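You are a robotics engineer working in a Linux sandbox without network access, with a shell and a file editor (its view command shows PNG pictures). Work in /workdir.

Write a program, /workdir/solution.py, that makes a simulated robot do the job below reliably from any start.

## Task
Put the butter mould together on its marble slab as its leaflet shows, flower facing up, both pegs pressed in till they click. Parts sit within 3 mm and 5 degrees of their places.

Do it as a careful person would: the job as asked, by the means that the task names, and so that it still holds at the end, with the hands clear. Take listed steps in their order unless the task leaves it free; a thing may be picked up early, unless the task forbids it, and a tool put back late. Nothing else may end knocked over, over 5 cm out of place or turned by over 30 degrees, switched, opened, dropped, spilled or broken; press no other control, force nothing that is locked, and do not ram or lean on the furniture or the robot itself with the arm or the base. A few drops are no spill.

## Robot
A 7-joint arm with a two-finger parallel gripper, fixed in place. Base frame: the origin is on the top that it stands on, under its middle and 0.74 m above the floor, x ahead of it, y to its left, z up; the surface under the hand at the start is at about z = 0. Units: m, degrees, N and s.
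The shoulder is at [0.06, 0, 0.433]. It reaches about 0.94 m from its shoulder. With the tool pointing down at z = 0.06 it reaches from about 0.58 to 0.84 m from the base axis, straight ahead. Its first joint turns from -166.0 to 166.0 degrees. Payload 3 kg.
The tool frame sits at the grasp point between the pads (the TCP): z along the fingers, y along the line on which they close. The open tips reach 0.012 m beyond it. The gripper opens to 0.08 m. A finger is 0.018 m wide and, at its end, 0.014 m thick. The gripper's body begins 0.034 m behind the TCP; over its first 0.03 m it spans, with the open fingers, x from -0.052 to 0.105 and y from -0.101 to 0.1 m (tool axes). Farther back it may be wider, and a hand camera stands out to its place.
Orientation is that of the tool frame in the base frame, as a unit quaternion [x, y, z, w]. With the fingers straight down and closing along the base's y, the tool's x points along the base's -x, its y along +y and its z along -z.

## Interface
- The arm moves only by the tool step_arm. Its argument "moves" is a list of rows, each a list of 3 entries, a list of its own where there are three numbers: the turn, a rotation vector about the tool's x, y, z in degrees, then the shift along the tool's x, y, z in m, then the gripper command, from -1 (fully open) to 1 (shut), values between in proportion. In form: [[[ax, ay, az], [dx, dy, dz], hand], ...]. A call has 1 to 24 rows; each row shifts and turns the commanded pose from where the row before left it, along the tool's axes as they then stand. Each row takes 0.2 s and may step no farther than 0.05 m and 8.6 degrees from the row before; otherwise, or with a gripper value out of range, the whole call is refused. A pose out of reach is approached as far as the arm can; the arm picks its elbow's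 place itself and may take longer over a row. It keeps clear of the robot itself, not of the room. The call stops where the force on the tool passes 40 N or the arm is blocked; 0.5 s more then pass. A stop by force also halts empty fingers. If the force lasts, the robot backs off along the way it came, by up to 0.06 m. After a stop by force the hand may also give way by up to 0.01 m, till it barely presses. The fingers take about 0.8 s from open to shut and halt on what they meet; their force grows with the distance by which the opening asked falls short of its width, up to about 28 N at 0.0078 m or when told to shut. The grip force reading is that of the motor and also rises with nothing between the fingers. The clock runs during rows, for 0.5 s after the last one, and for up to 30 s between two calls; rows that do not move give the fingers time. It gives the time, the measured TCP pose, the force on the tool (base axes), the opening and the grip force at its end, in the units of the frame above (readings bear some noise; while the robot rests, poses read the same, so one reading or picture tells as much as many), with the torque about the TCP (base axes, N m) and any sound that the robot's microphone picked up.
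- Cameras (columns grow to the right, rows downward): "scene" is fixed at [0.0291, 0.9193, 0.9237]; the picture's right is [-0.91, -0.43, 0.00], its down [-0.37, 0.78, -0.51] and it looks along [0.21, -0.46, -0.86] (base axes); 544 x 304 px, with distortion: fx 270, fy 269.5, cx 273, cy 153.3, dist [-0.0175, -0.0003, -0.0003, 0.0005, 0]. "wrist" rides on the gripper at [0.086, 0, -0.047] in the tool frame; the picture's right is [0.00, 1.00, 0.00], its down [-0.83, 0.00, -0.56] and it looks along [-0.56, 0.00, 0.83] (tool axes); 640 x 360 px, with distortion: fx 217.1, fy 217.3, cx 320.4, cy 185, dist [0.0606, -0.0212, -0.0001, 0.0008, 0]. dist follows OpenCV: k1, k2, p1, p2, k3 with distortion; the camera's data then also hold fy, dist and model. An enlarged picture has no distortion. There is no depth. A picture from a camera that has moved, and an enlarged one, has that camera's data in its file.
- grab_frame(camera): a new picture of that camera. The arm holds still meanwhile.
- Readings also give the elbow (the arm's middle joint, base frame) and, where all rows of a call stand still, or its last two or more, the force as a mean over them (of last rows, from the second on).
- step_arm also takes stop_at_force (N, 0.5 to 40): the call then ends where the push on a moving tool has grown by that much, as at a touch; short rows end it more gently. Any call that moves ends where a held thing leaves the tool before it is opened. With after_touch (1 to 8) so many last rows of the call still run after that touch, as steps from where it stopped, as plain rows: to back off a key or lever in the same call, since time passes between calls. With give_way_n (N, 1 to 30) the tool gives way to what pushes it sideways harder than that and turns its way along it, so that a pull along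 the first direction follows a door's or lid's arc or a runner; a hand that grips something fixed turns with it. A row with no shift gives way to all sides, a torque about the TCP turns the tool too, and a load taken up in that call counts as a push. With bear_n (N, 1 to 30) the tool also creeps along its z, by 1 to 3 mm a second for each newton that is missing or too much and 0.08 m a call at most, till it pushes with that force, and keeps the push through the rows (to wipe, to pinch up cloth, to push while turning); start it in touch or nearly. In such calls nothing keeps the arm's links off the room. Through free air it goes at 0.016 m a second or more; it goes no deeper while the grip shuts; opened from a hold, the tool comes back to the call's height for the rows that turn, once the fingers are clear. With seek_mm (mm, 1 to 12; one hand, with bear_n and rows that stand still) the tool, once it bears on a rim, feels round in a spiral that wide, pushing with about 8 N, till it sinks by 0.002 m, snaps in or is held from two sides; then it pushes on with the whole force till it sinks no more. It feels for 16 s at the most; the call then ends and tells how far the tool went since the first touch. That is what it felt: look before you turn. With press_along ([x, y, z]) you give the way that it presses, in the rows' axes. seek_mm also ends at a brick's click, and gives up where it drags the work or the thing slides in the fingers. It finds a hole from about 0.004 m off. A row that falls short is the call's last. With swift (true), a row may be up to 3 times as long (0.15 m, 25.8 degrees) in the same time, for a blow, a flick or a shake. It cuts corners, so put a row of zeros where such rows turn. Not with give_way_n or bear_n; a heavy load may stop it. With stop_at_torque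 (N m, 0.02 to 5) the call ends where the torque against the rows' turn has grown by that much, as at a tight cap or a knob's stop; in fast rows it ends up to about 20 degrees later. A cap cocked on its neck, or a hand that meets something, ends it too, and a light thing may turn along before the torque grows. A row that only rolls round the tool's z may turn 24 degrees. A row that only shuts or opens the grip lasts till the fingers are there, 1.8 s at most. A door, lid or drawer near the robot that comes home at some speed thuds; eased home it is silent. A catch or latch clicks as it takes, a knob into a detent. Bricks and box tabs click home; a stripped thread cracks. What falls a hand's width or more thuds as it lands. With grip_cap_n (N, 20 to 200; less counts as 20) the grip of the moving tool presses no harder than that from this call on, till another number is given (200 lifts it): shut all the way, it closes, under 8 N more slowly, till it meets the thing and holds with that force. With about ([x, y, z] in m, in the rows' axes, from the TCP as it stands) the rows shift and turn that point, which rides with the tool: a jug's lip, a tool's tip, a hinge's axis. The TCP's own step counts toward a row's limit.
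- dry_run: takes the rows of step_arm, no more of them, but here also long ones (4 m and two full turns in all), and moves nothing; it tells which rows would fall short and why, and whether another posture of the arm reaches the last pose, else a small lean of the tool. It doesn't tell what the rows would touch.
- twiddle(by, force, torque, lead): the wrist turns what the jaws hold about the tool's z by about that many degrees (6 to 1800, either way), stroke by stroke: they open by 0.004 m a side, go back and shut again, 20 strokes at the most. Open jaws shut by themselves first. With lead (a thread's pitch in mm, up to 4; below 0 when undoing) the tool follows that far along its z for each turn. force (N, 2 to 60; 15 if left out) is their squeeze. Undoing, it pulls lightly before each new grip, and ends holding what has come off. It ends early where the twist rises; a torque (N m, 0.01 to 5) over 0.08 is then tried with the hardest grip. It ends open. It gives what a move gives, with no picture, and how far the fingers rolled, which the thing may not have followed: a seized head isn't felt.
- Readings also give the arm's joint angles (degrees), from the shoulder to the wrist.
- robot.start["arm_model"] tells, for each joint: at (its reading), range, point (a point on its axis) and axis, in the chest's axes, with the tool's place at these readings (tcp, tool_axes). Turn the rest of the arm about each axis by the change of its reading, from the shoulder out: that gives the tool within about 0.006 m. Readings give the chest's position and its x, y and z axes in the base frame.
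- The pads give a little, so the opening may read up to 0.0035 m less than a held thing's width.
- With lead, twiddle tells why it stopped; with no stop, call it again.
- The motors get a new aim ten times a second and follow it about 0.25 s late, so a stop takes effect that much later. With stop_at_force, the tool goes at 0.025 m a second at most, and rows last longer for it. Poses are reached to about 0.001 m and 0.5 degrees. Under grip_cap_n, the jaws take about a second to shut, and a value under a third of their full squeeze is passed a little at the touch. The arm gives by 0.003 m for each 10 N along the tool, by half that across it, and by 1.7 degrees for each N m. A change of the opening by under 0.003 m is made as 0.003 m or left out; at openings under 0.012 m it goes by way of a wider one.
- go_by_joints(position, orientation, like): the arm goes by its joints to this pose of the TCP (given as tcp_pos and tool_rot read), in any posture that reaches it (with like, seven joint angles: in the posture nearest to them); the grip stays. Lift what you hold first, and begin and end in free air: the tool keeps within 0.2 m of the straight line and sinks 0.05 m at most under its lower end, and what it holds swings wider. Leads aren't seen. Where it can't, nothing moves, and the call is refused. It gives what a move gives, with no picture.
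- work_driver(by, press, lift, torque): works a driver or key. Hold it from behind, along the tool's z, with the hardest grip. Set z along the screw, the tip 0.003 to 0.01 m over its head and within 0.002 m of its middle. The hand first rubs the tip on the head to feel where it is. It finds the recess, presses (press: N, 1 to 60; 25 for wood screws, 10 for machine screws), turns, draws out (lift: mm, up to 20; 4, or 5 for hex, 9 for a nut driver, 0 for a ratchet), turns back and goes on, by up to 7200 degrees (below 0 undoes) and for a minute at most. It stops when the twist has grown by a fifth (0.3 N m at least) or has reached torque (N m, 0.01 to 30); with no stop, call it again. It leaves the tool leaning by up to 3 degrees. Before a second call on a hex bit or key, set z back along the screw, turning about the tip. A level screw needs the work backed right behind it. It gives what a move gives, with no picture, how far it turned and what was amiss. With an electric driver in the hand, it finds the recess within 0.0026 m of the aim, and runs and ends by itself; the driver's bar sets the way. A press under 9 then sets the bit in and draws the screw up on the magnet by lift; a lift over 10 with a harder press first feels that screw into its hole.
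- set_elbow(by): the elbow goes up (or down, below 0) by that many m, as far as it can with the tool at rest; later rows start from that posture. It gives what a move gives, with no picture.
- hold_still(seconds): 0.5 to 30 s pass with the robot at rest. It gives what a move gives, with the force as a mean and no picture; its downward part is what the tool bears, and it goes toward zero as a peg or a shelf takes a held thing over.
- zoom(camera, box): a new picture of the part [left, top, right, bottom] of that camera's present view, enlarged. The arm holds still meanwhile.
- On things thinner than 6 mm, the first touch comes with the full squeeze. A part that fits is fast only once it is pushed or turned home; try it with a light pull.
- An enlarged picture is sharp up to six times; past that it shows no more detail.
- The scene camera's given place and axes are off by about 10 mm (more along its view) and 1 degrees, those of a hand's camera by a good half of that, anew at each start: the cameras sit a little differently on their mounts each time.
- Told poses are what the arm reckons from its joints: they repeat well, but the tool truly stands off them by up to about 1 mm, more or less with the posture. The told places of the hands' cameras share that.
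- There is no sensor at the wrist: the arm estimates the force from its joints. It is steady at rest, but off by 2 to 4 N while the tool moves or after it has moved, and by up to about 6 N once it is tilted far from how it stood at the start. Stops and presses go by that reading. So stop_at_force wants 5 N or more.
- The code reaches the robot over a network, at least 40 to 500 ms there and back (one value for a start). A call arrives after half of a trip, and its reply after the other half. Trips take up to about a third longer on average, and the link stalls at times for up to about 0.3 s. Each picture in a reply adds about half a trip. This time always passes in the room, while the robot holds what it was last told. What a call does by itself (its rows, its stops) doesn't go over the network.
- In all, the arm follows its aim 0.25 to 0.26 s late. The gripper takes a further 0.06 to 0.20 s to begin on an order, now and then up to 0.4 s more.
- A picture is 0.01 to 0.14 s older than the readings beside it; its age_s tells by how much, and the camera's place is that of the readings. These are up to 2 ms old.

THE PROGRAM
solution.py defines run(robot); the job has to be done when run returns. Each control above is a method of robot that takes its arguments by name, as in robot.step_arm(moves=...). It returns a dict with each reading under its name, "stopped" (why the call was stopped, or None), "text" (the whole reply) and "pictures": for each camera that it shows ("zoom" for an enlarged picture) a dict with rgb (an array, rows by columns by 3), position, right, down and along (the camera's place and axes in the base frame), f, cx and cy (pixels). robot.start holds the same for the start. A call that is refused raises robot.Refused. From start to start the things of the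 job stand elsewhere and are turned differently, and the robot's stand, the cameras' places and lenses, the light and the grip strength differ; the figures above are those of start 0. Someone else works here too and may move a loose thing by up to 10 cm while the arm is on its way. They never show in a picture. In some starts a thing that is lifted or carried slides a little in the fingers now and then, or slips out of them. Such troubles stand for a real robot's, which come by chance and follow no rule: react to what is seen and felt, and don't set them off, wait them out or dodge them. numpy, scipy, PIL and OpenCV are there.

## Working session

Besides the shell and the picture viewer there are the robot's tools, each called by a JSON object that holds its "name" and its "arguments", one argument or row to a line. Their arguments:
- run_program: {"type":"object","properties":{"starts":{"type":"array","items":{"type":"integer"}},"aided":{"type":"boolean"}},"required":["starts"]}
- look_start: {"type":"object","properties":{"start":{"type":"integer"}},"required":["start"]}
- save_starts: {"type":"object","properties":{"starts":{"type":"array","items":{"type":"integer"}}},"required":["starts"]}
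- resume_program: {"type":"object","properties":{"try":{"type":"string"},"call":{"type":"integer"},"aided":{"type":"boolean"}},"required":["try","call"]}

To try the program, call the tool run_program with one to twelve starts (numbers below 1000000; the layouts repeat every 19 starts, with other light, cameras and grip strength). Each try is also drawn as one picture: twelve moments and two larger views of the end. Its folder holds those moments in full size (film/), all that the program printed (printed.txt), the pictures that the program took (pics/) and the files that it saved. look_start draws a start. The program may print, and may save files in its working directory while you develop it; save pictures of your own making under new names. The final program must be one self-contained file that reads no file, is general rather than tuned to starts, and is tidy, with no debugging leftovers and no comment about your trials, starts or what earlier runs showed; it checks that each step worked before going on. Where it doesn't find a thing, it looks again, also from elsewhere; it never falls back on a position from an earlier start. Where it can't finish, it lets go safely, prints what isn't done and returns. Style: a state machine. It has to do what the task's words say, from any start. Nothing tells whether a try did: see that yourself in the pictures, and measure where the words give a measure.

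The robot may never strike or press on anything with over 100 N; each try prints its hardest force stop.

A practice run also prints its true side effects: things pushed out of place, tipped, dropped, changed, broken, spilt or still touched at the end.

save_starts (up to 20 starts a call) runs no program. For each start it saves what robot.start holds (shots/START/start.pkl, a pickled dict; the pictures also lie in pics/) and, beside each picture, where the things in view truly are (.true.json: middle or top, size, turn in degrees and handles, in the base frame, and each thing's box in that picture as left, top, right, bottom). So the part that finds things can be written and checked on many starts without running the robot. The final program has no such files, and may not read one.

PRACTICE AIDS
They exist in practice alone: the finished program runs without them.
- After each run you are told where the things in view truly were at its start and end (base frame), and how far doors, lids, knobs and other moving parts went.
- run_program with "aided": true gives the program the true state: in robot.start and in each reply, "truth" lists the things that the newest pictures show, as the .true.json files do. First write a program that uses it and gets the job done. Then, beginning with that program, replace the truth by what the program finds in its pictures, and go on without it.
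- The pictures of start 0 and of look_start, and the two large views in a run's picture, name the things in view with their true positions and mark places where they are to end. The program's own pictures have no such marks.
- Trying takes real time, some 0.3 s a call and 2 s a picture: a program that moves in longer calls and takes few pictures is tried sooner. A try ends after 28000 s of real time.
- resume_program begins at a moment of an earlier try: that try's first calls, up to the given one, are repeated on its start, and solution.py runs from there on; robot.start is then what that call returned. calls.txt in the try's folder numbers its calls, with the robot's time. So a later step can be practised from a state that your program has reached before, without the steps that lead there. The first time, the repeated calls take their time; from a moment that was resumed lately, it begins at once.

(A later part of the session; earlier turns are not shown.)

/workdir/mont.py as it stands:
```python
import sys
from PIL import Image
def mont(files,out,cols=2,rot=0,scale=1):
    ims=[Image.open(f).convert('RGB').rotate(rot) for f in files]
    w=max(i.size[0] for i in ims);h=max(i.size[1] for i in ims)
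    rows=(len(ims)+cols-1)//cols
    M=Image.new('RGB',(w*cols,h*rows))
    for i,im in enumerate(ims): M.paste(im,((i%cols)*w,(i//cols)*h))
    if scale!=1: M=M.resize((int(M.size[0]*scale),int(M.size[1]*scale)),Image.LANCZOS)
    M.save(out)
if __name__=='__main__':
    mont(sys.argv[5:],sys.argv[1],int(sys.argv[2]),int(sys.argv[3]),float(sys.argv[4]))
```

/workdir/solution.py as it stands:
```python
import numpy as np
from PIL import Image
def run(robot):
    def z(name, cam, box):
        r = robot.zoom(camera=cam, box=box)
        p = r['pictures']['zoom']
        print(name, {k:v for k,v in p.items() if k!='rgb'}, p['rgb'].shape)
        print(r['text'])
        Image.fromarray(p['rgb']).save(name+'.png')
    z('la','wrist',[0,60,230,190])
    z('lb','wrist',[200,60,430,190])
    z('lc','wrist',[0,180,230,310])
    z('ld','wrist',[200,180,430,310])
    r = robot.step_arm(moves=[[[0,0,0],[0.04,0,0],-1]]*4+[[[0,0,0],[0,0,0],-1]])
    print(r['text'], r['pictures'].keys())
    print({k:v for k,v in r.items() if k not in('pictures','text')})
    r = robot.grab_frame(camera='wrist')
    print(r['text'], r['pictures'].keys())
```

```bash
mkdir -p /workdir/dev; cd /workdir/dev; cat > lib0.py <<'E'
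import json, math, pickle
import numpy as np
from PIL import Image
from scipy.spatial.transform import Rotation as Rot
np.set_printoptions(precision=4, suppress=True, linewidth=200)
DOWN = np.diag([-1., 1., -1.])
CAM_P = np.array([0.086, 0, -0.0477])
def rz(d): return Rot.from_euler('z', d, degrees=True).as_matrix()
def ry(d): return Rot.from_euler('y', d, degrees=True).as_matrix()
def rx(d): return Rot.from_euler('x', d, degrees=True).as_matrix()
def tool(yaw, pitch=0.): return rz(yaw) @ DOWN @ ry(pitch)
class Arm:
    def __init__(s, robot):
        s.robot = robot; s.last = robot.start; s.grip = -1.; s.n = 0
        s.sync()
    def sync(s):
        s.p = np.array(s.last['tcp_pos']); s.R = Rot.from_quat(s.last['tool_rot']).as_matrix()
    def rows(s, p, R, v=0.03, w=7.):
        d = np.asarray(p) - s.p; rv = Rot.from_matrix(s.R.T @ R).as_rotvec()
        n = max(1, math.ceil(np.linalg.norm(d) / v), math.ceil(np.degrees(np.linalg.norm(rv)) / w))
        out = []; Rc = s.R
        for i in range(n):
            out.append([np.degrees(rv / n).tolist(), (Rc.T @ d / n).tolist(), s.grip])
            Rc = Rc @ Rot.from_rotvec(rv / n).as_matrix()
        return out
    def move(s, p, R=None, v=0.03, w=7., **kw):
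        R = s.R if R is None else R
        rows = s.rows(p, R, v, w)
        for i in range(0, len(rows), 24):
            s.last = s.robot.step_arm(moves=rows[i:i+24], **kw)
            if s.last['stopped']: break
        s.sync()
        err = s.p - p; er = np.degrees(Rot.from_matrix(R.T @ s.R).as_rotvec())
        print('move', np.asarray(p), 'err mm', (err*1e3).round(1), er.round(2), 'F', s.last['force'], 'q', s.last['joint angles'], s.last['stopped'] or '')
        return s.last
    def hand(s, g, **kw):
        s.grip = g
        s.last = s.robot.step_arm(moves=[[[0,0,0],[0,0,0],g]], **kw)
        print('hand', g, s.last['gripper_width'], s.last['grip_force'], s.last['force'], s.last['tcp_pos'])
        s.sync()
    def look_pose(s, target, dist, yaw, pitch=0., off=0.):
        R = tool(yaw, pitch)
        a = R @ ry(-34.2 + off) @ np.array([0, 0, 1.])
        return np.asarray(target) - dist * a - R @ CAM_P, R
    def shot(s, name, target=None, size=None):
        if target is None:
            r = s.robot.grab_frame(camera='wrist'); pic = r['pictures']['wrist']
        else:
            Rc = s.R @ np.array([[0,1,0],[-0.827,0,-0.562],[-0.562,0,0.827]]).T
            q = Rc.T @ (np.asarray(target) - s.p - s.R @ CAM_P)
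            x, y = q[:2] / q[2]; r2 = x*x + y*y; k = 1 + 0.0606*r2 - 0.0212*r2*r2
            u, v = 320.4 + 217.1*x*k, 185 + 217.3*y*k
            h = max(53, size / q[2] * 217 / 2); hv = h*9/16
            u = min(max(u, h), 640-h); v = min(max(v, hv), 360-hv)
            r = s.robot.zoom(camera='wrist', box=[int(u-h), int(v-hv), int(u+h), int(v+hv)]); pic = r['pictures']['zoom']
        Image.fromarray(pic['rgb']).save(name + '.png')
        d = {k: v for k, v in pic.items() if k != 'rgb'}; d['tcp'] = s.p; d['R'] = s.R; d['q'] = s.last['joint angles']
        pickle.dump(d, open(name + '.pkl', 'wb'))
E
cat > e1.py <<'E'
def run(robot):
    A = Arm(robot)
    A.move([0.33,0.2,0.32], tool(0))
    def look(name, t, dist, yaw, pitch, size, off=0., extra=()):
        p, R = A.look_pose(t, dist, yaw, pitch, off)
        hi = max(A.p[2], p[2], 0.22)
        A.move([A.p[0], A.p[1], hi]); A.move([p[0], p[1], hi], R); A.move(p, R); 
        A.shot(name, t, size)
        for i,(t2,s2) in enumerate(extra): A.shot(name+'_%d'%i, t2, s2)
    S = np.array([0.31,0.48,0.024])
    look('slab_a', S, 0.22, 0, 0, 0.28, off=20, extra=[(S+[0,0.07,0],0.1),(S+[0,-0.07,0],0.1)])
    look('slab_b', S, 0.25, 0, 0, 0.28, extra=[(S+[0,0.07,0],0.12),(S+[0,-0.07,0],0.12)])
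    look('slab_c', S, 0.25, 90, 0, 0.34, extra=[(S+[0,0.07,0],0.14),(S+[0,-0.07,0],0.14)])
    B = np.array([0.31,0.738,0.05])
    look('rack_a', B, 0.3, 90, 0, 0.36, extra=[(B+[0.03,0.075,0.02],0.15),(B+[0.03,-0.075,0.02],0.15),(B+[-0.06,-0.055,0],0.15)])
    look('rack_b', B, 0.3, 0, -10, 0.36, extra=[(B+[0.04,0.075,0.02],0.15),(B+[0.04,-0.075,0.02],0.15),(B+[-0.06,-0.055,0],0.15)])
    look('rack_c', B, 0.25, 0, 0, 0.30, off=22, extra=[(B+[0.03,0.075,0.036],0.1),(B+[0.03,-0.075,0.036],0.1)])
    P = np.array([0.31,0.225,0.03])
    look('parts_a', P, 0.3, 0, 0, 0.40, off=20, extra=[([0.26,0.277,0.02],0.15),([0.355,0.277,0.05],0.15),([0.28,0.155,0.03],0.2),([0.37,0.155,0.07],0.15)])
    look('parts_b', P, 0.3, 90, -10, 0.40, extra=[([0.26,0.277,0.02],0.15),([0.355,0.277,0.05],0.2),([0.28,0.155,0.03],0.15),([0.37,0.155,0.06],0.2)])
E
cat lib0.py e1.py > ../solution.py
```

```text
(no output)
```

{"name": "run_program", "arguments": {
  "starts": [6],
  "aided": true
}}

```text
start 6: the program ran to its end; ended at 46 s after 55 calls; force stops 0; side effects: none; picture: runs/004_start6/film.png
truly, at the start (base frame, m): grooved marble slab middle [0.31, 0.48, 0.012], turned -90.0 degrees; long mould board middle [0.31, 0.738, 0.047], turned -90.0 degrees; short mould board middle [0.25, 0.793, 0.043], turned -90.0 degrees; walnut yoke middle [0.28, 0.18, 0.022], turned -90.0 degrees; long mould board middle [0.37, 0.737, 0.047], turned 90.0 degrees; short mould board middle [0.249, 0.683, 0.043], turned -90.0 degrees; walnut yoke middle [0.28, 0.13, 0.022], turned -90.0 degrees; carved flower print middle [0.26, 0.277, 0.015], turned -90.0 degrees; butter plunger middle [0.355, 0.277, 0.054], turned -90.0 degrees; boxwood peg middle [0.37, 0.18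, 0.06], turned 180.0 degrees; boxwood peg middle [0.37, 0.13, 0.06], turned 180.0 degrees; teal swim shorts middle [0.545, 0.029, 0.031], its own corners (two of the hem, then the upper outer ends) [[0.502, 0.061, 0.001], [0.532, -0.051, 0.001], [0.578, -0.013, 0.004], [0.599, 0.022, 0.001]], the middle of its top edge [0.655, 0.006, 0.02], 24% lying open; mould parts board middle [0.31, 0.225, 0.017], turned -90.0 degrees; butter mould leaflet middle [0.538, 0.496, 0.133], turned -85.0 degrees
truly, at the end (base frame, m): grooved marble slab middle [0.31, 0.48, 0.012], turned -90.0 degrees; long mould board middle [0.31, 0.738, 0.047], turned -90.0 degrees; short mould board middle [0.25, 0.793, 0.043], turned -90.0 degrees; walnut yoke middle [0.28, 0.18, 0.022], turned -90.0 degrees; long mould board middle [0.37, 0.737, 0.047], turned 90.0 degrees; short mould board middle [0.249, 0.683, 0.043], turned -90.0 degrees; walnut yoke middle [0.28, 0.13, 0.022], turned -90.0 degrees; carved flower print middle [0.26, 0.277, 0.015], turned -90.0 degrees; butter plunger middle [0.355, 0.277, 0.054], turned -90.0 degrees; boxwood peg middle [0.37, 0.18, 0.06], turned 180.0 degrees; boxwood peg middle [0.37, 0.13, 0.06], turned 180.0 degrees; mould parts board middle [0.31, 0.225, 0.017], turned -90.0 degrees; teal swim shorts middle [0.545, 0.029, 0.031], its own corners (two of the hem, then the upper outer ends) [[0.502, 0.061, 0.001], [0.532, -0.051, 0.001], [0.578, -0.013, 0.004], [0.599, 0.022, 0.001]], the middle of its top edge [0.655, 0.006, 0.02], 24% lying open
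2.2, 132.8, -18.5, 27.4, 80.6] 
move [0.2556 0.4805 0.22  ] err mm [ 0.   0.  -0.2] [-0.    0.11 -0.  ] F [0.4, -1.2, -1.5] q [41.6, 17.3, 25.2, 133.5, -14.0, 31.6, 77.4] 
move [0.31   0.4255 0.22  ] err mm [-0.6  0.3 -0.7] [-0.16  0.16 -0.08] F [-0.3, 0.2, -1.0] q [18.8, 16.5, 38.8, 138.0, -20.1, 30.8, -16.2] 
move [0.31   0.4255 0.1831] err mm [0.7 0.  0.6] [ 0.08 -0.24  0.16] F [1.5, 1.0, -1.5] q [22.7, 21.9, 33.4, 137.3, -27.3, 26.4, -11.1] 
move [0.3107 0.4255 0.2504] err mm [-0.5 -0.5  0.2] [-0.08 -0.08  0.  ] F [0.5, 0.2, -1.3] q [15.7, 11.1, 42.7, 138.7, -13.4, 33.5, -20.9] 
move [0.31   0.6554 0.2504] err mm [ 0.9  0.1 -0.9] [0.   0.16 0.16] F [-0.2, 0.6, -1.8] q [42.7, 43.9, 33.1, 88.6, -27.3, 55.8, -5.9] 
move [0.31   0.6554 0.2504] err mm [-0.2  0.2 -0.1] [-0.   -0.16  0.08] F [0.4, 0.8, -1.2] q [42.7, 43.7, 33.2, 88.9, -27.3, 55.6, -5.7] 
move [0.3098 0.6556 0.2503] err mm [ 0.1 -0.1 -0.1] [0. 0. 0.] F [0.4, 0.8, -1.3] q [42.7, 43.7, 33.2, 88.9, -27.3, 55.6, -5.7] 
move [0.1938 0.738  0.2503] err mm [-0.7  0.   0.3] [ 0.01 -0.1   0.11] F [-0.1, 0.2, -1.1] q [72.9, 47.9, 12.5, 74.6, -22.7, 58.7, 93.3] 
move [0.1938 0.738  0.233 ] err mm [-0.5 -0.4  0.9] [-0.13 -0.1  -0.22] F [0.2, 0.6, -1.3] q [71.6, 49.4, 14.2, 74.7, -24.8, 57.5, 94.3] 
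move [0.1933 0.7376 0.2467] err mm [ 0.6 -0.1 -0.4] [0. 0. 0.] F [0.3, 1.2, -1.9] q [71.5, 48.4, 14.4, 74.7, -24.4, 58.6, 93.9] 
move [0.3432 0.738  0.2467] err mm [ 0.3  0.  -0.4] [ 0.    0.46 -0.11] F [1.2, 1.1, -2.1] q [60.5, 61.5, 16.8, 50.9, -15.4, 69.5, 74.1] 
move [0.3432 0.738  0.2467] err mm [-1.   0.2 -1. ] [ 0.23 -0.34 -0.11] F [0.2, 0.5, -1.6] q [60.9, 61.5, 16.5, 50.9, -15.8, 69.5, 74.5] 
move [0.3422 0.7382 0.2731] err mm [0.4 0.3 0.3] [ 0.11  0.11 -0.  ] F [-0.2, 0.1, -2.6] q [61.0, 60.0, 16.6, 49.4, -15.4, 72.4, 74.2] 
move [0.3224 0.225  0.2731] err mm [-1.6  0.2 -1.3] [-0.23 -0.34  0.34] F [-0.7, 1.1, -0.8] q [31.6, -18.3, 10.7, 165.8, 6.3, 32.0, 36.7] 
move [0.3224 0.225  0.2731] err mm [-0.1  0.4  0.1] [ 0.23  0.46 -0.23] F [-0.6, 0.7, -1.3] q [31.4, -18.0, 10.5, 164.9, 6.1, 33.3, 36.1] 
move [0.3223 0.2254 0.2732] err mm [0.1 0.  0. ] [0. 0. 0.] F [-0.6, 0.8, -1.3] q [31.4, -18.0, 10.5, 164.9, 6.1, 33.3, 36.1] 
move [0.31   0.1088 0.2732] err mm [ 3.1 33.4 -0.8] [ 2.43  2.14 25.95] F [-1.0, 0.2, -1.6] q [72.0, -51.0, -64.4, 173.8, -58.2, 46.5, -0.2] 
move [0.31   0.1088 0.213 ] err mm [ 3.3 33.3 59.4] [ 2.44  2.3  26.05] F [-1.1, 0.3, -1.7] q [71.9, -50.9, -64.3, 173.8, -58.0, 46.4, -0.1]
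```

```bash
cd /workdir/runs/004_start6; ls; python3 ../../mont.py /tmp/a.png 3 0 1 slab_a.png slab_a_0.png slab_a_1.png slab_b.png slab_b_0.png slab_b_1.png slab_c.png slab_c_0.png slab_c_1.png; python3 ../../mont.py /tmp/b.png 3 180 1 rack_*.png;  python3 ../../mont.py /tmp/c.png 3 180 1 parts_*.png
```

```text
calls.txt
film
film.png
parts_a.pkl
parts_a.png
parts_a_0.pkl
parts_a_0.png
parts_a_1.pkl
parts_a_1.png
parts_a_2.pkl
parts_a_2.png
parts_a_3.pkl
parts_a_3.png
parts_b.pkl
parts_b.png
parts_b_0.pkl
parts_b_0.png
parts_b_1.pkl
parts_b_1.png
parts_b_2.pkl
parts_b_2.png
parts_b_3.pkl
parts_b_3.png
pics
printed.txt
rack_a.pkl
rack_a.png
rack_a_0.pkl
rack_a_0.png
rack_a_1.pkl
rack_a_1.png
rack_a_2.pkl
rack_a_2.png
rack_b.pkl
rack_b.png
rack_b_0.pkl
rack_b_0.png
rack_b_1.pkl
rack_b_1.png
rack_b_2.pkl
rack_b_2.png
rack_c.pkl
rack_c.png
rack_c_0.pkl
rack_c_0.png
rack_c_1.pkl
rack_c_1.png
slab_a.pkl
slab_a.png
slab_a_0.pkl
slab_a_0.png
slab_a_1.pkl
slab_a_1.png
slab_b.pkl
slab_b.png
slab_b_0.pkl
slab_b_0.png
slab_b_1.pkl
slab_b_1.png
slab_c.pkl
slab_c.png
slab_c_0.pkl
slab_c_0.png
slab_c_1.pkl
slab_c_1.png
solution.py
```

View /tmp/a.png

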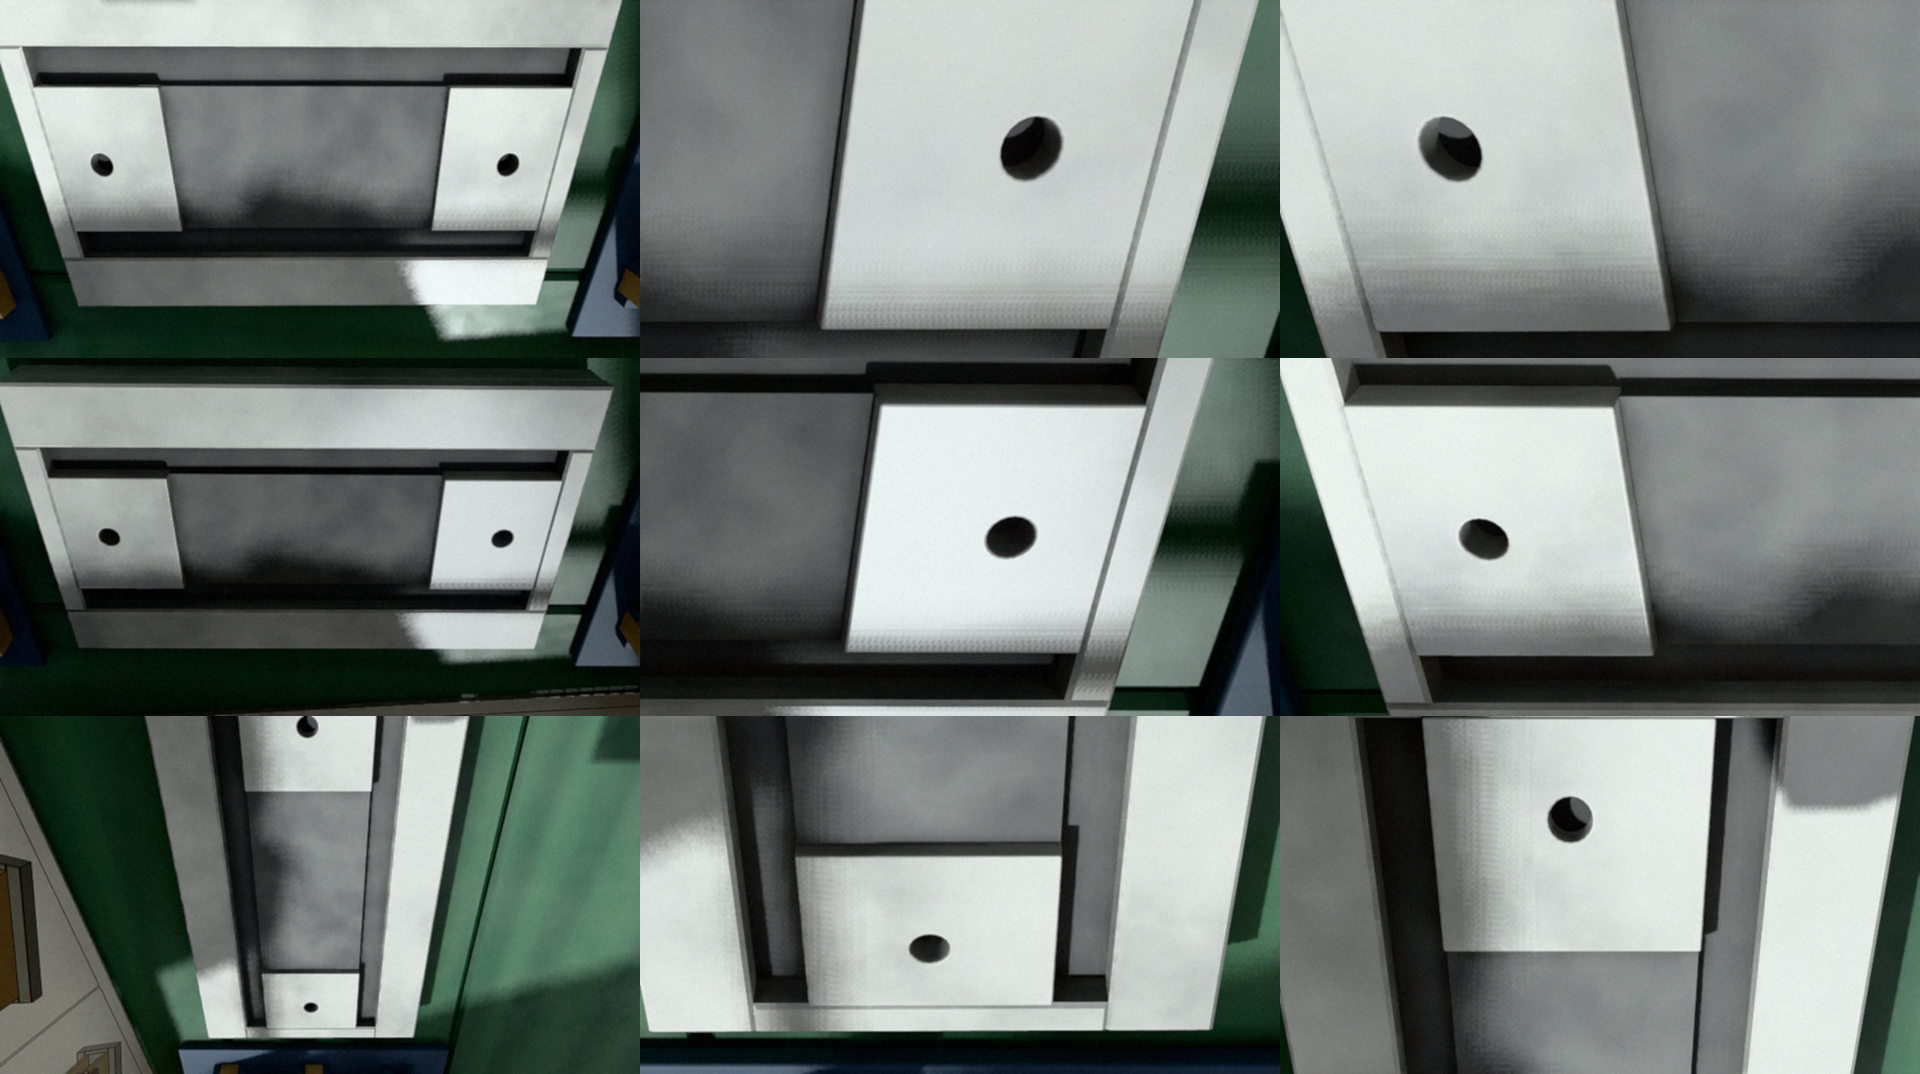

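View /tmp/b.png

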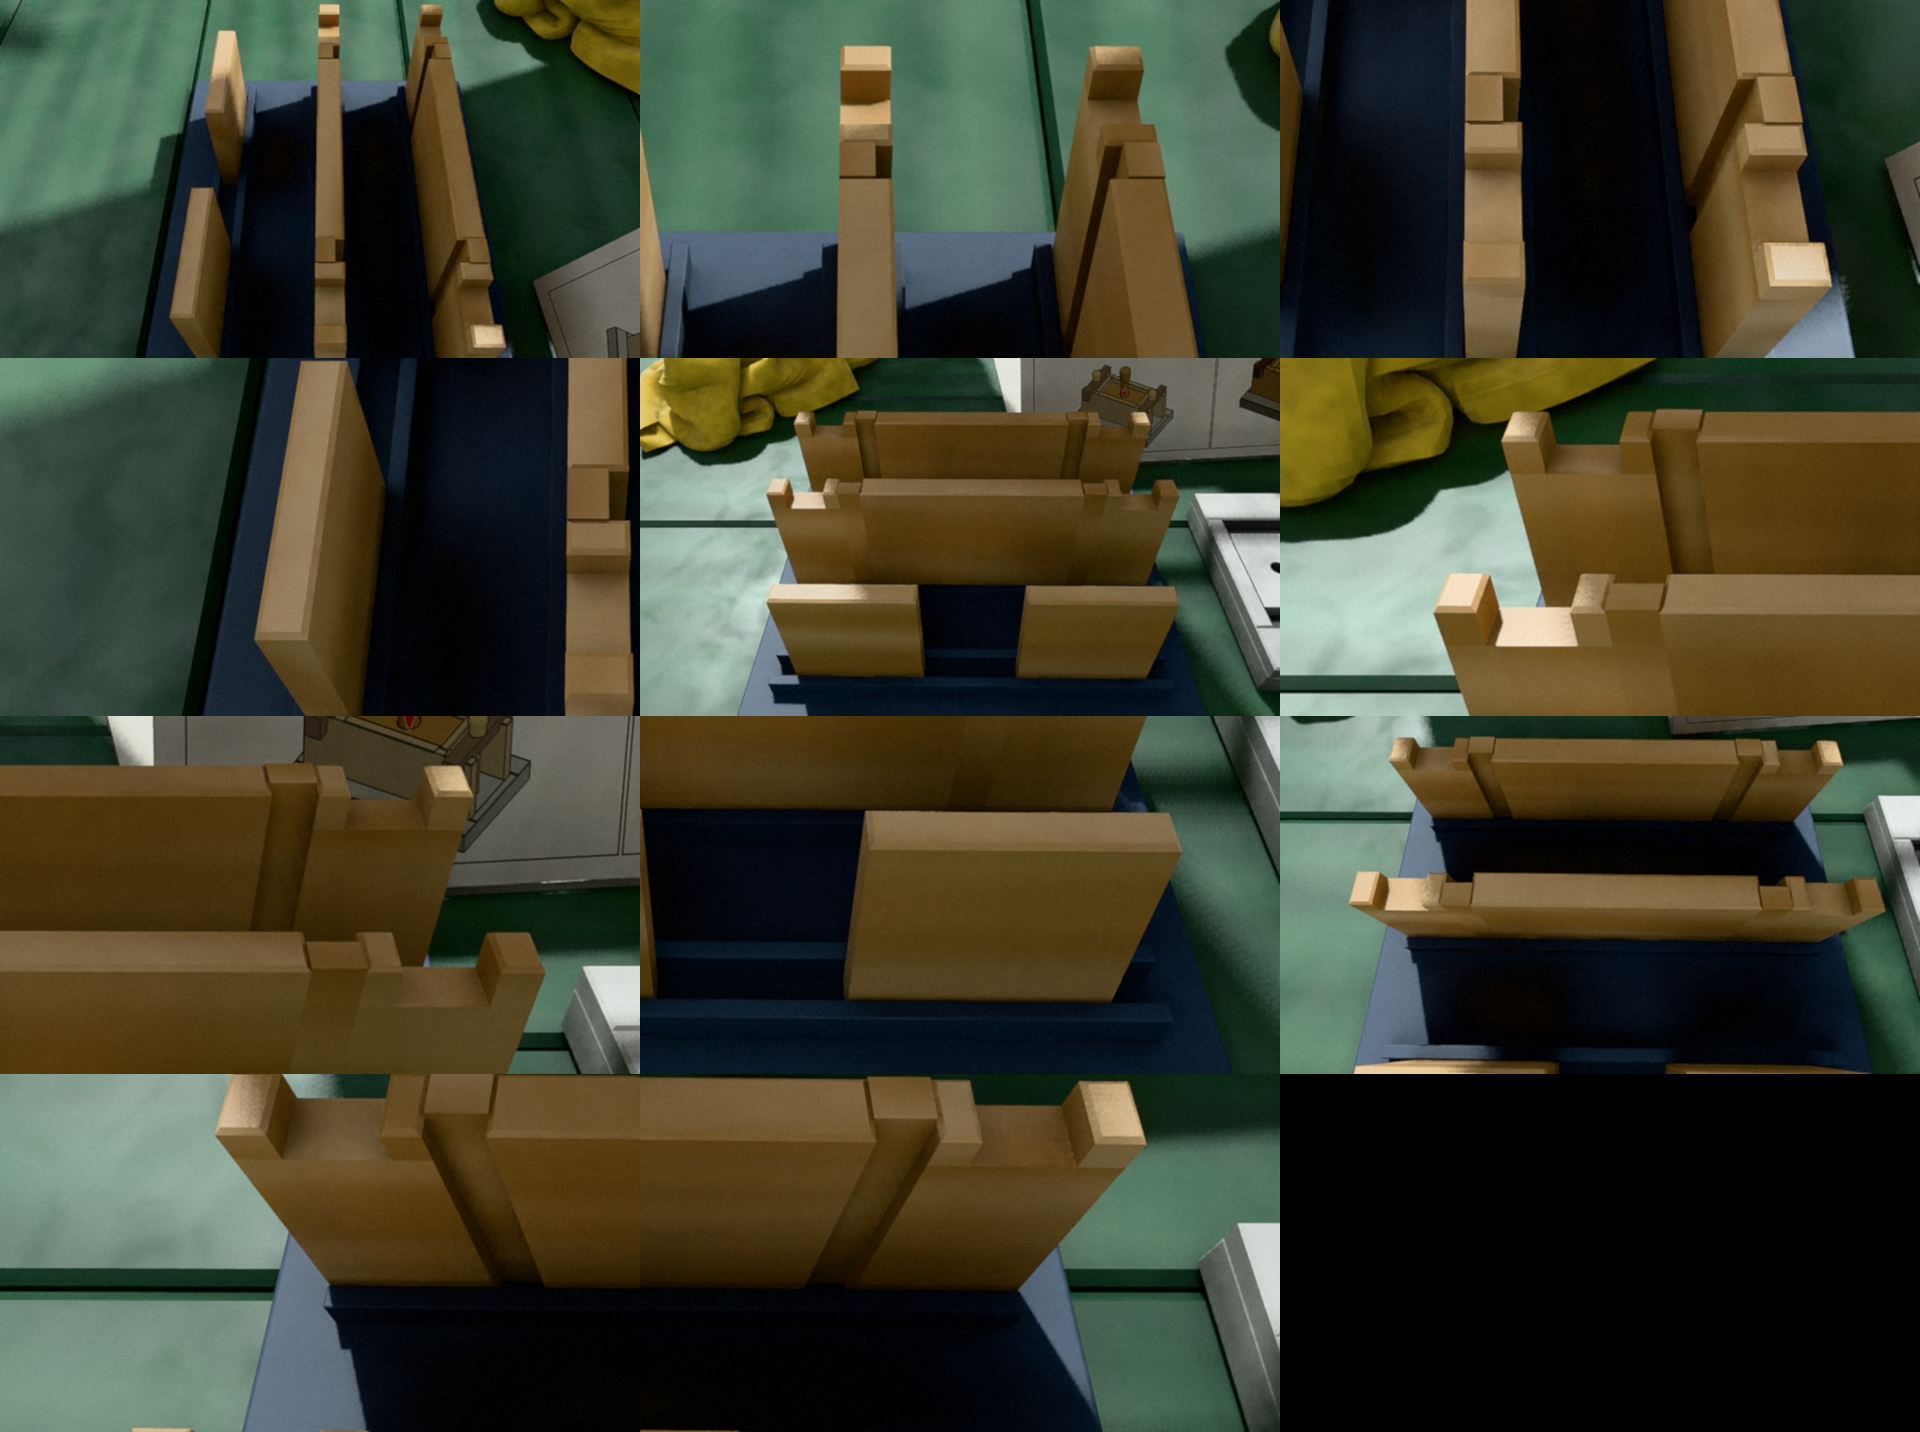

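View /tmp/c.png

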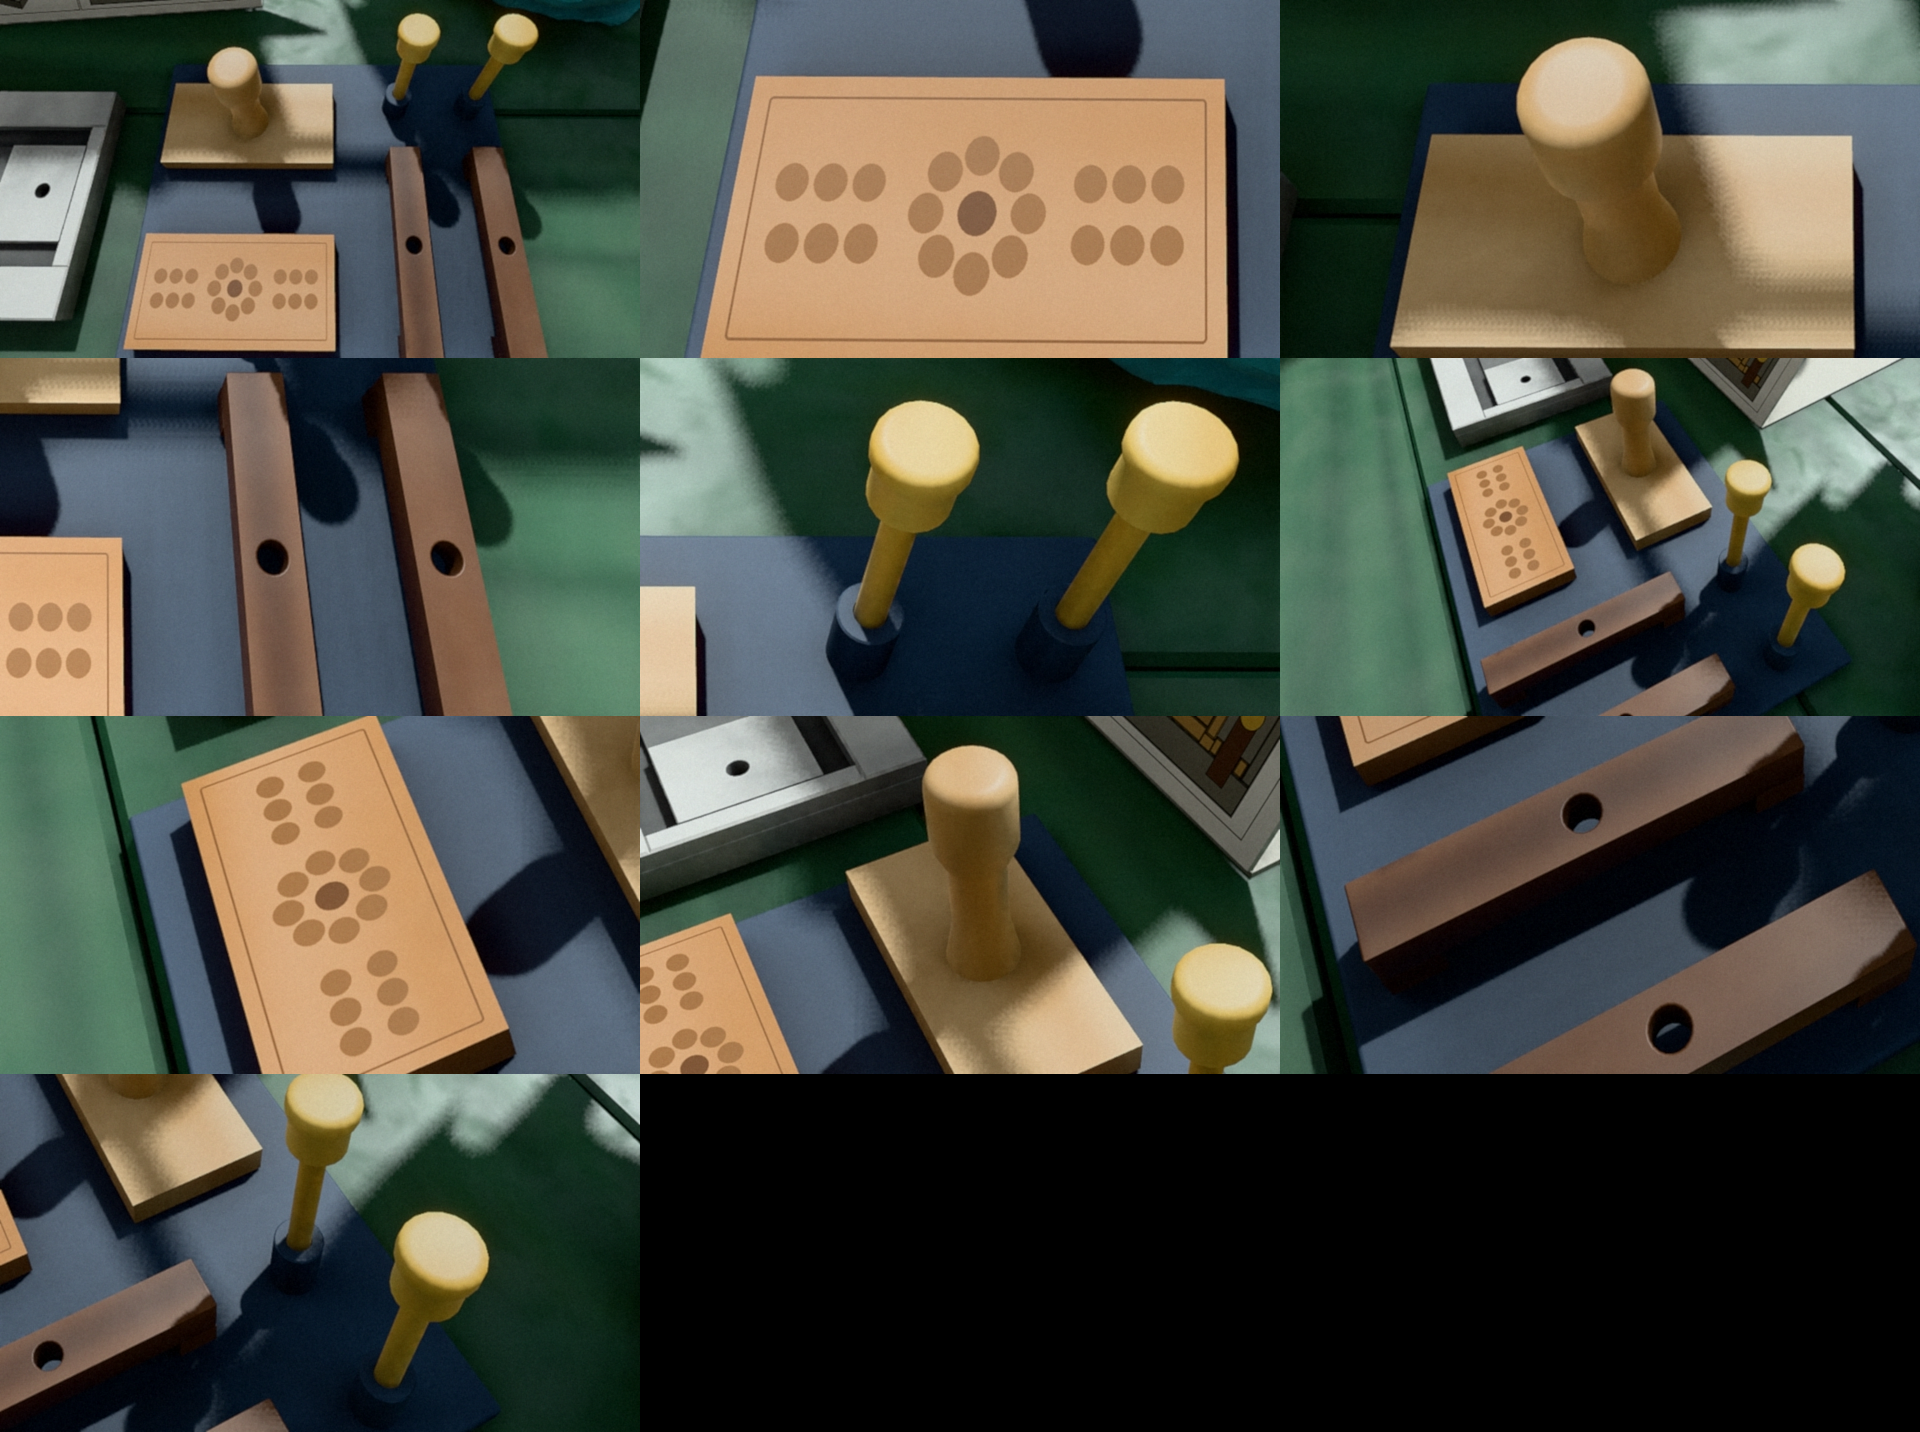

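```bash
cd /workdir; cat > dev/grid.py <<'E'
import sys
from PIL import Image, ImageDraw
def crop(f,box,s,step=10):
    im=Image.open(f).convert('RGB').crop(box); im=im.resize((im.size[0]*s,im.size[1]*s),Image.BICUBIC)
    d=ImageDraw.Draw(im)
    for x in range((box[0]//step+1)*step,box[2],step):
        X=(x-box[0]+.5)*s; d.line([(X,0),(X,6)],fill='yellow')
        if x%(2*step)==0: d.text((X-8,8),str(x),fill='yellow')
    for y in range((box[1]//step+1)*step,box[3],step):
        Y=(y-box[1]+.5)*s; d.line([(0,Y),(6,Y)],fill='yellow')
        if y%(2*step)==0: d.text((8,Y-5),str(y),fill='yellow')
    return im
E
python3 -c "
import sys;sys.path.insert(0,'dev')
from grid import crop
from PIL import Image
a=crop('shots/1/pics/000_scene.png',(244,60,544,260),3)
b=crop('shots/9/pics/000_scene.png',(244,60,544,304),3)
c=crop('shots/4/pics/000_scene.png',(0,100,300,304),3)
d=crop('shots/14/pics/000_scene.png',(244,60,544,260),3)
M=Image.new('RGB',(1800,1350));M.paste(a,(0,0));M.paste(b,(900,0));M.paste(c,(0,735));M.paste(d,(900,735));M.save('/tmp/a.png')"
```

```text
(no output)
```

View /tmp/a.png

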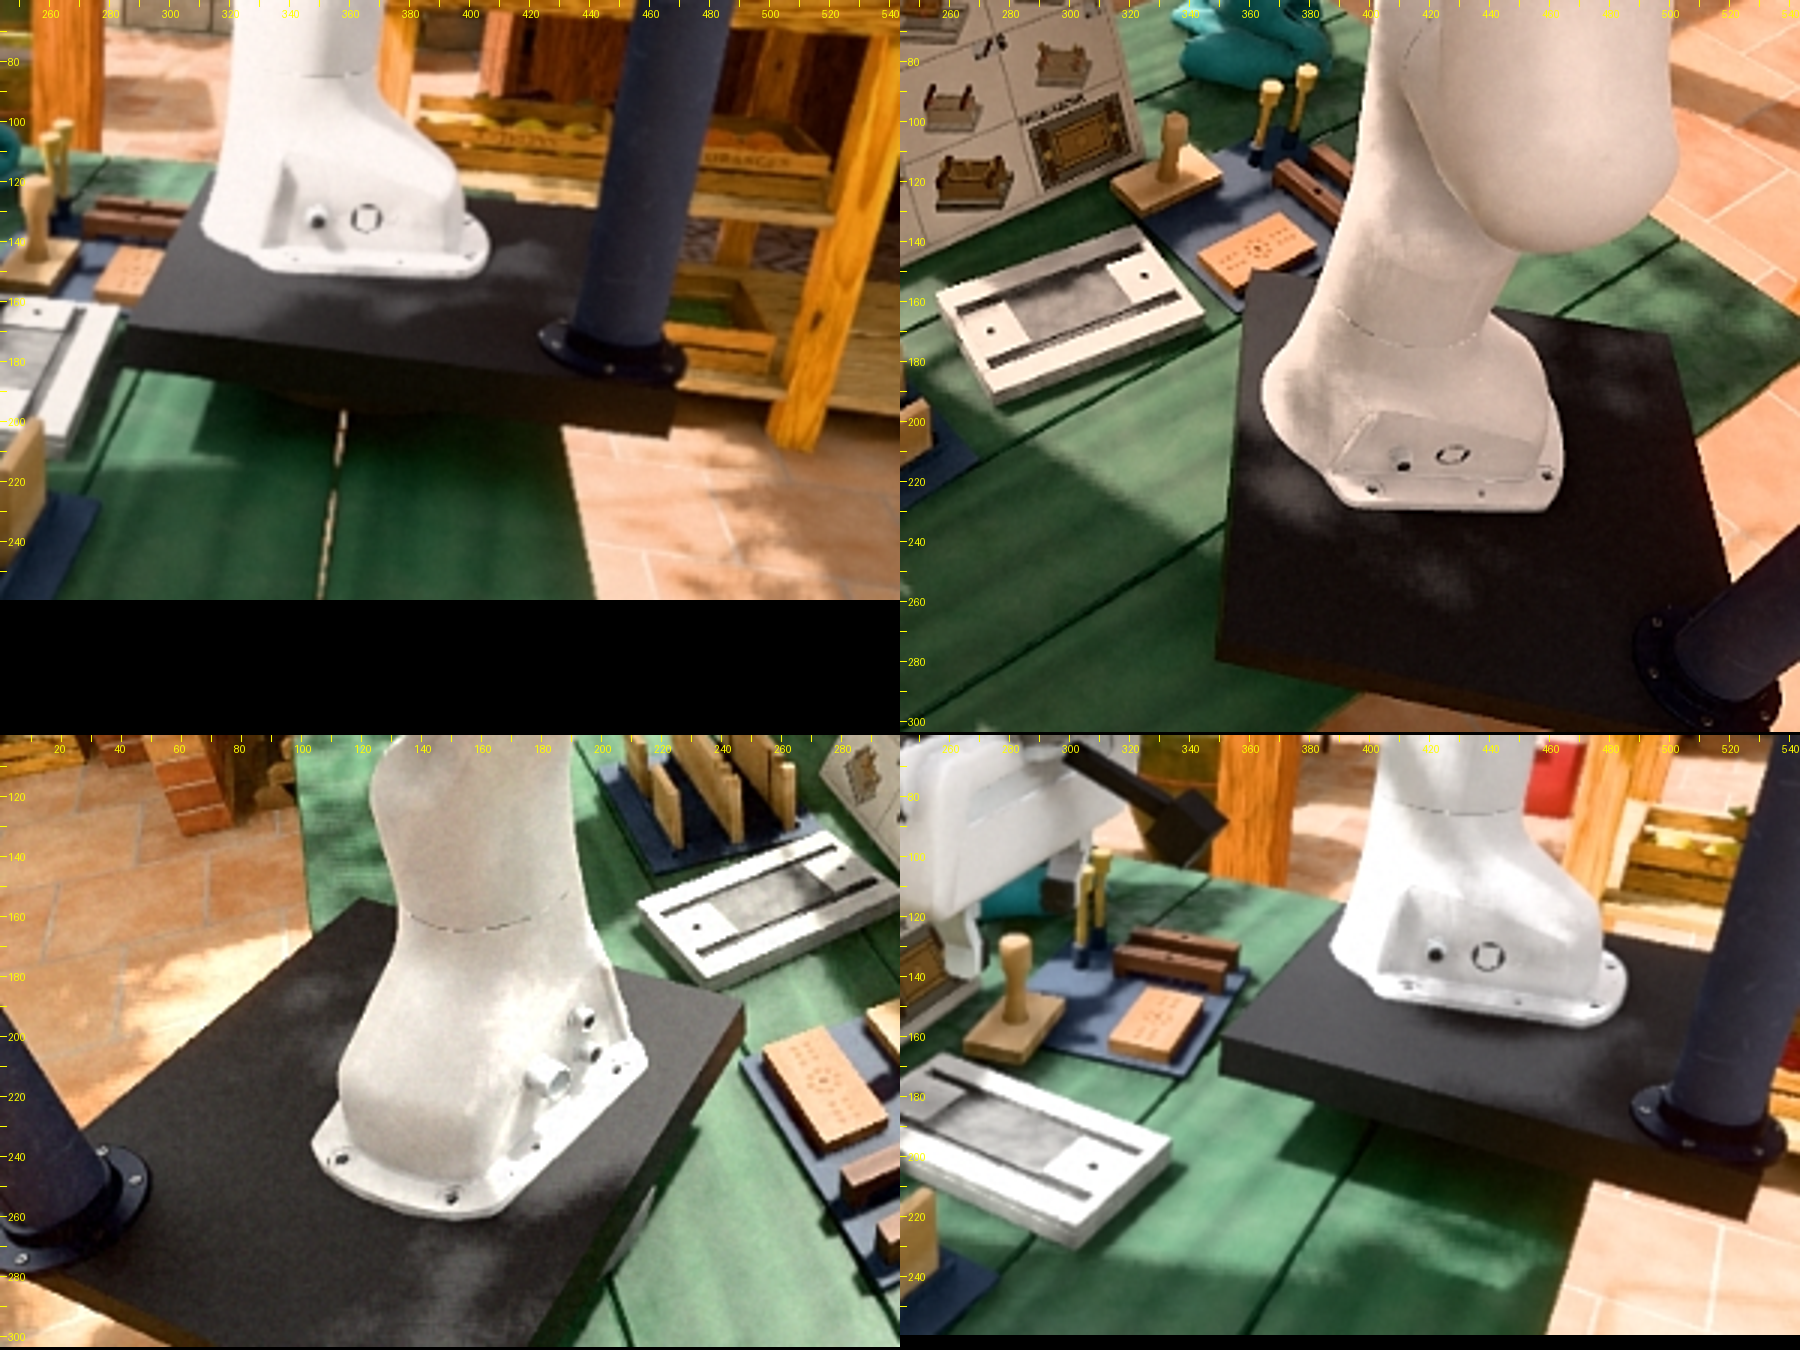

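```bash
cd /workdir; cat > dev/bp.py <<'E'
import pickle,numpy as np,cv2
np.set_printoptions(precision=4,suppress=True,linewidth=200)
def ray(p,uv):
    K=np.array([[p['f'],0,p['cx']],[0,p.get('fy',p['f']),p['cy']],[0,0,1]])
    x,y=cv2.undistortPoints(np.array([[uv]],float),K,np.array(p.get('dist',np.zeros(5)),float))[0,0]
    return np.array(p['position']),x*np.array(p['right'])+y*np.array(p['down'])+np.array(p['along'])
def at(p,uv,z):
    o,d=ray(p,uv);return o+d*(z-o[2])/d[2]
def st(s,c): return pickle.load(open(f'/workdir/shots/{s}/start.pkl','rb'))['pictures'][c]
E
python3 -c "
import sys;sys.path.insert(0,'dev')
from bp import *
print(at(st(1,'scene'),(285,167.5),.1),at(st(1,'scene'),(286,182),.075),at(st(1,'scene'),(466,205),.075))
print(at(st(9,'scene'),(361,150),.1),at(st(9,'scene'),(499,171),.1),at(st(9,'scene'),(349,279),.1))
print(at(st(4,'scene'),(120,154),.1),at(st(4,'scene'),(247,188),.1),at(st(4,'scene'),(248,201),.075))
print(at(st(14,'scene'),(351,159),.1),at(st(14,'scene'),(351,173),.075))
print(at(st(1,'wrist'),(196,54),.1),at(st(1,'wrist'),(208,54),.075),at(st(8,'wrist'),(80,142),.1))
"
```

```text
[0.1484 0.1911 0.1   ] [0.1426 0.2062 0.075 ] [-0.1948  0.2169  0.075 ]
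[ 0.1476 -0.1197  0.1   ] [-0.1965 -0.1251  0.1   ] [0.1484 0.2378 0.1   ]
[0.1479 0.2318 0.1   ] [ 0.15   -0.1138  0.1   ] [ 0.1366 -0.1211  0.075 ]
[0.1612 0.206  0.1   ] [0.1518 0.2226 0.075 ]
[0.1528 0.2128 0.1   ] [0.1542 0.2147 0.075 ] [0.1419 0.2223 0.1   ]
```

```bash
cd /workdir/dev; cat > e2.py <<'E'
def run(robot):
    A = Arm(robot)
    def dry(p, R):
        d = A.R.T @ (np.array(p) - A.p); rv = np.degrees(Rot.from_matrix(A.R.T @ R).as_rotvec())
        try:
            r = robot.dry_run(moves=[[rv.tolist(), d.tolist(), -1]])
        except robot.Refused as e:
            print('refused', e); return
        print(p, r['text'], [k for k in r if k not in ('text','stopped','truth','pictures')])
    for x in (0.6,0.5,0.4,0.35,0.3,0.25,0.2):
        dry([x,0,0.03], tool(0))
    for x in (0.4,0.35,0.3,0.25,0.2):
        dry([x,0,0.03], tool(90))
    dry([0.26,-0.023,0.025], tool(90,-20))
    dry([0.26,-0.023,0.025], tool(90,20))
    dry([0.132,-0.235,0.025], tool(-135+180))
    dry([0.132,-0.235,0.025], tool(-135))
    dry([0.078,-0.318,0.035], tool(-45))
    A.move([0.3,0.35,0.2], tool(0))
    for k,(yaw) in enumerate((0,90,170)):
        A.move([0.25,0.42,0.2], tool(yaw))
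        sc = robot.start['pictures']['scene']
        q = A.p + [0,0,0.07] - sc['position']; u = sc['cx']+sc['f']*(q@sc['right'])/(q@sc['along']); v = sc['cy']+sc['f']*(q@sc['down'])/(q@sc['along'])
        r = robot.zoom(camera='scene', box=[int(u-130),int(max(0,v-73)),int(u+130),int(max(0,v-73)+146)])
        pic = r['pictures']['zoom']; Image.fromarray(pic['rgb']).save('h%d.png'%k)
        d = {k: v for k, v in pic.items() if k != 'rgb'}; d['tcp'] = A.p; d['R'] = A.R
        pickle.dump(d, open('h%d.pkl'%k, 'wb'))
E
cat lib0.py e2.py > ../solution.py
```

```text
(no output)
```

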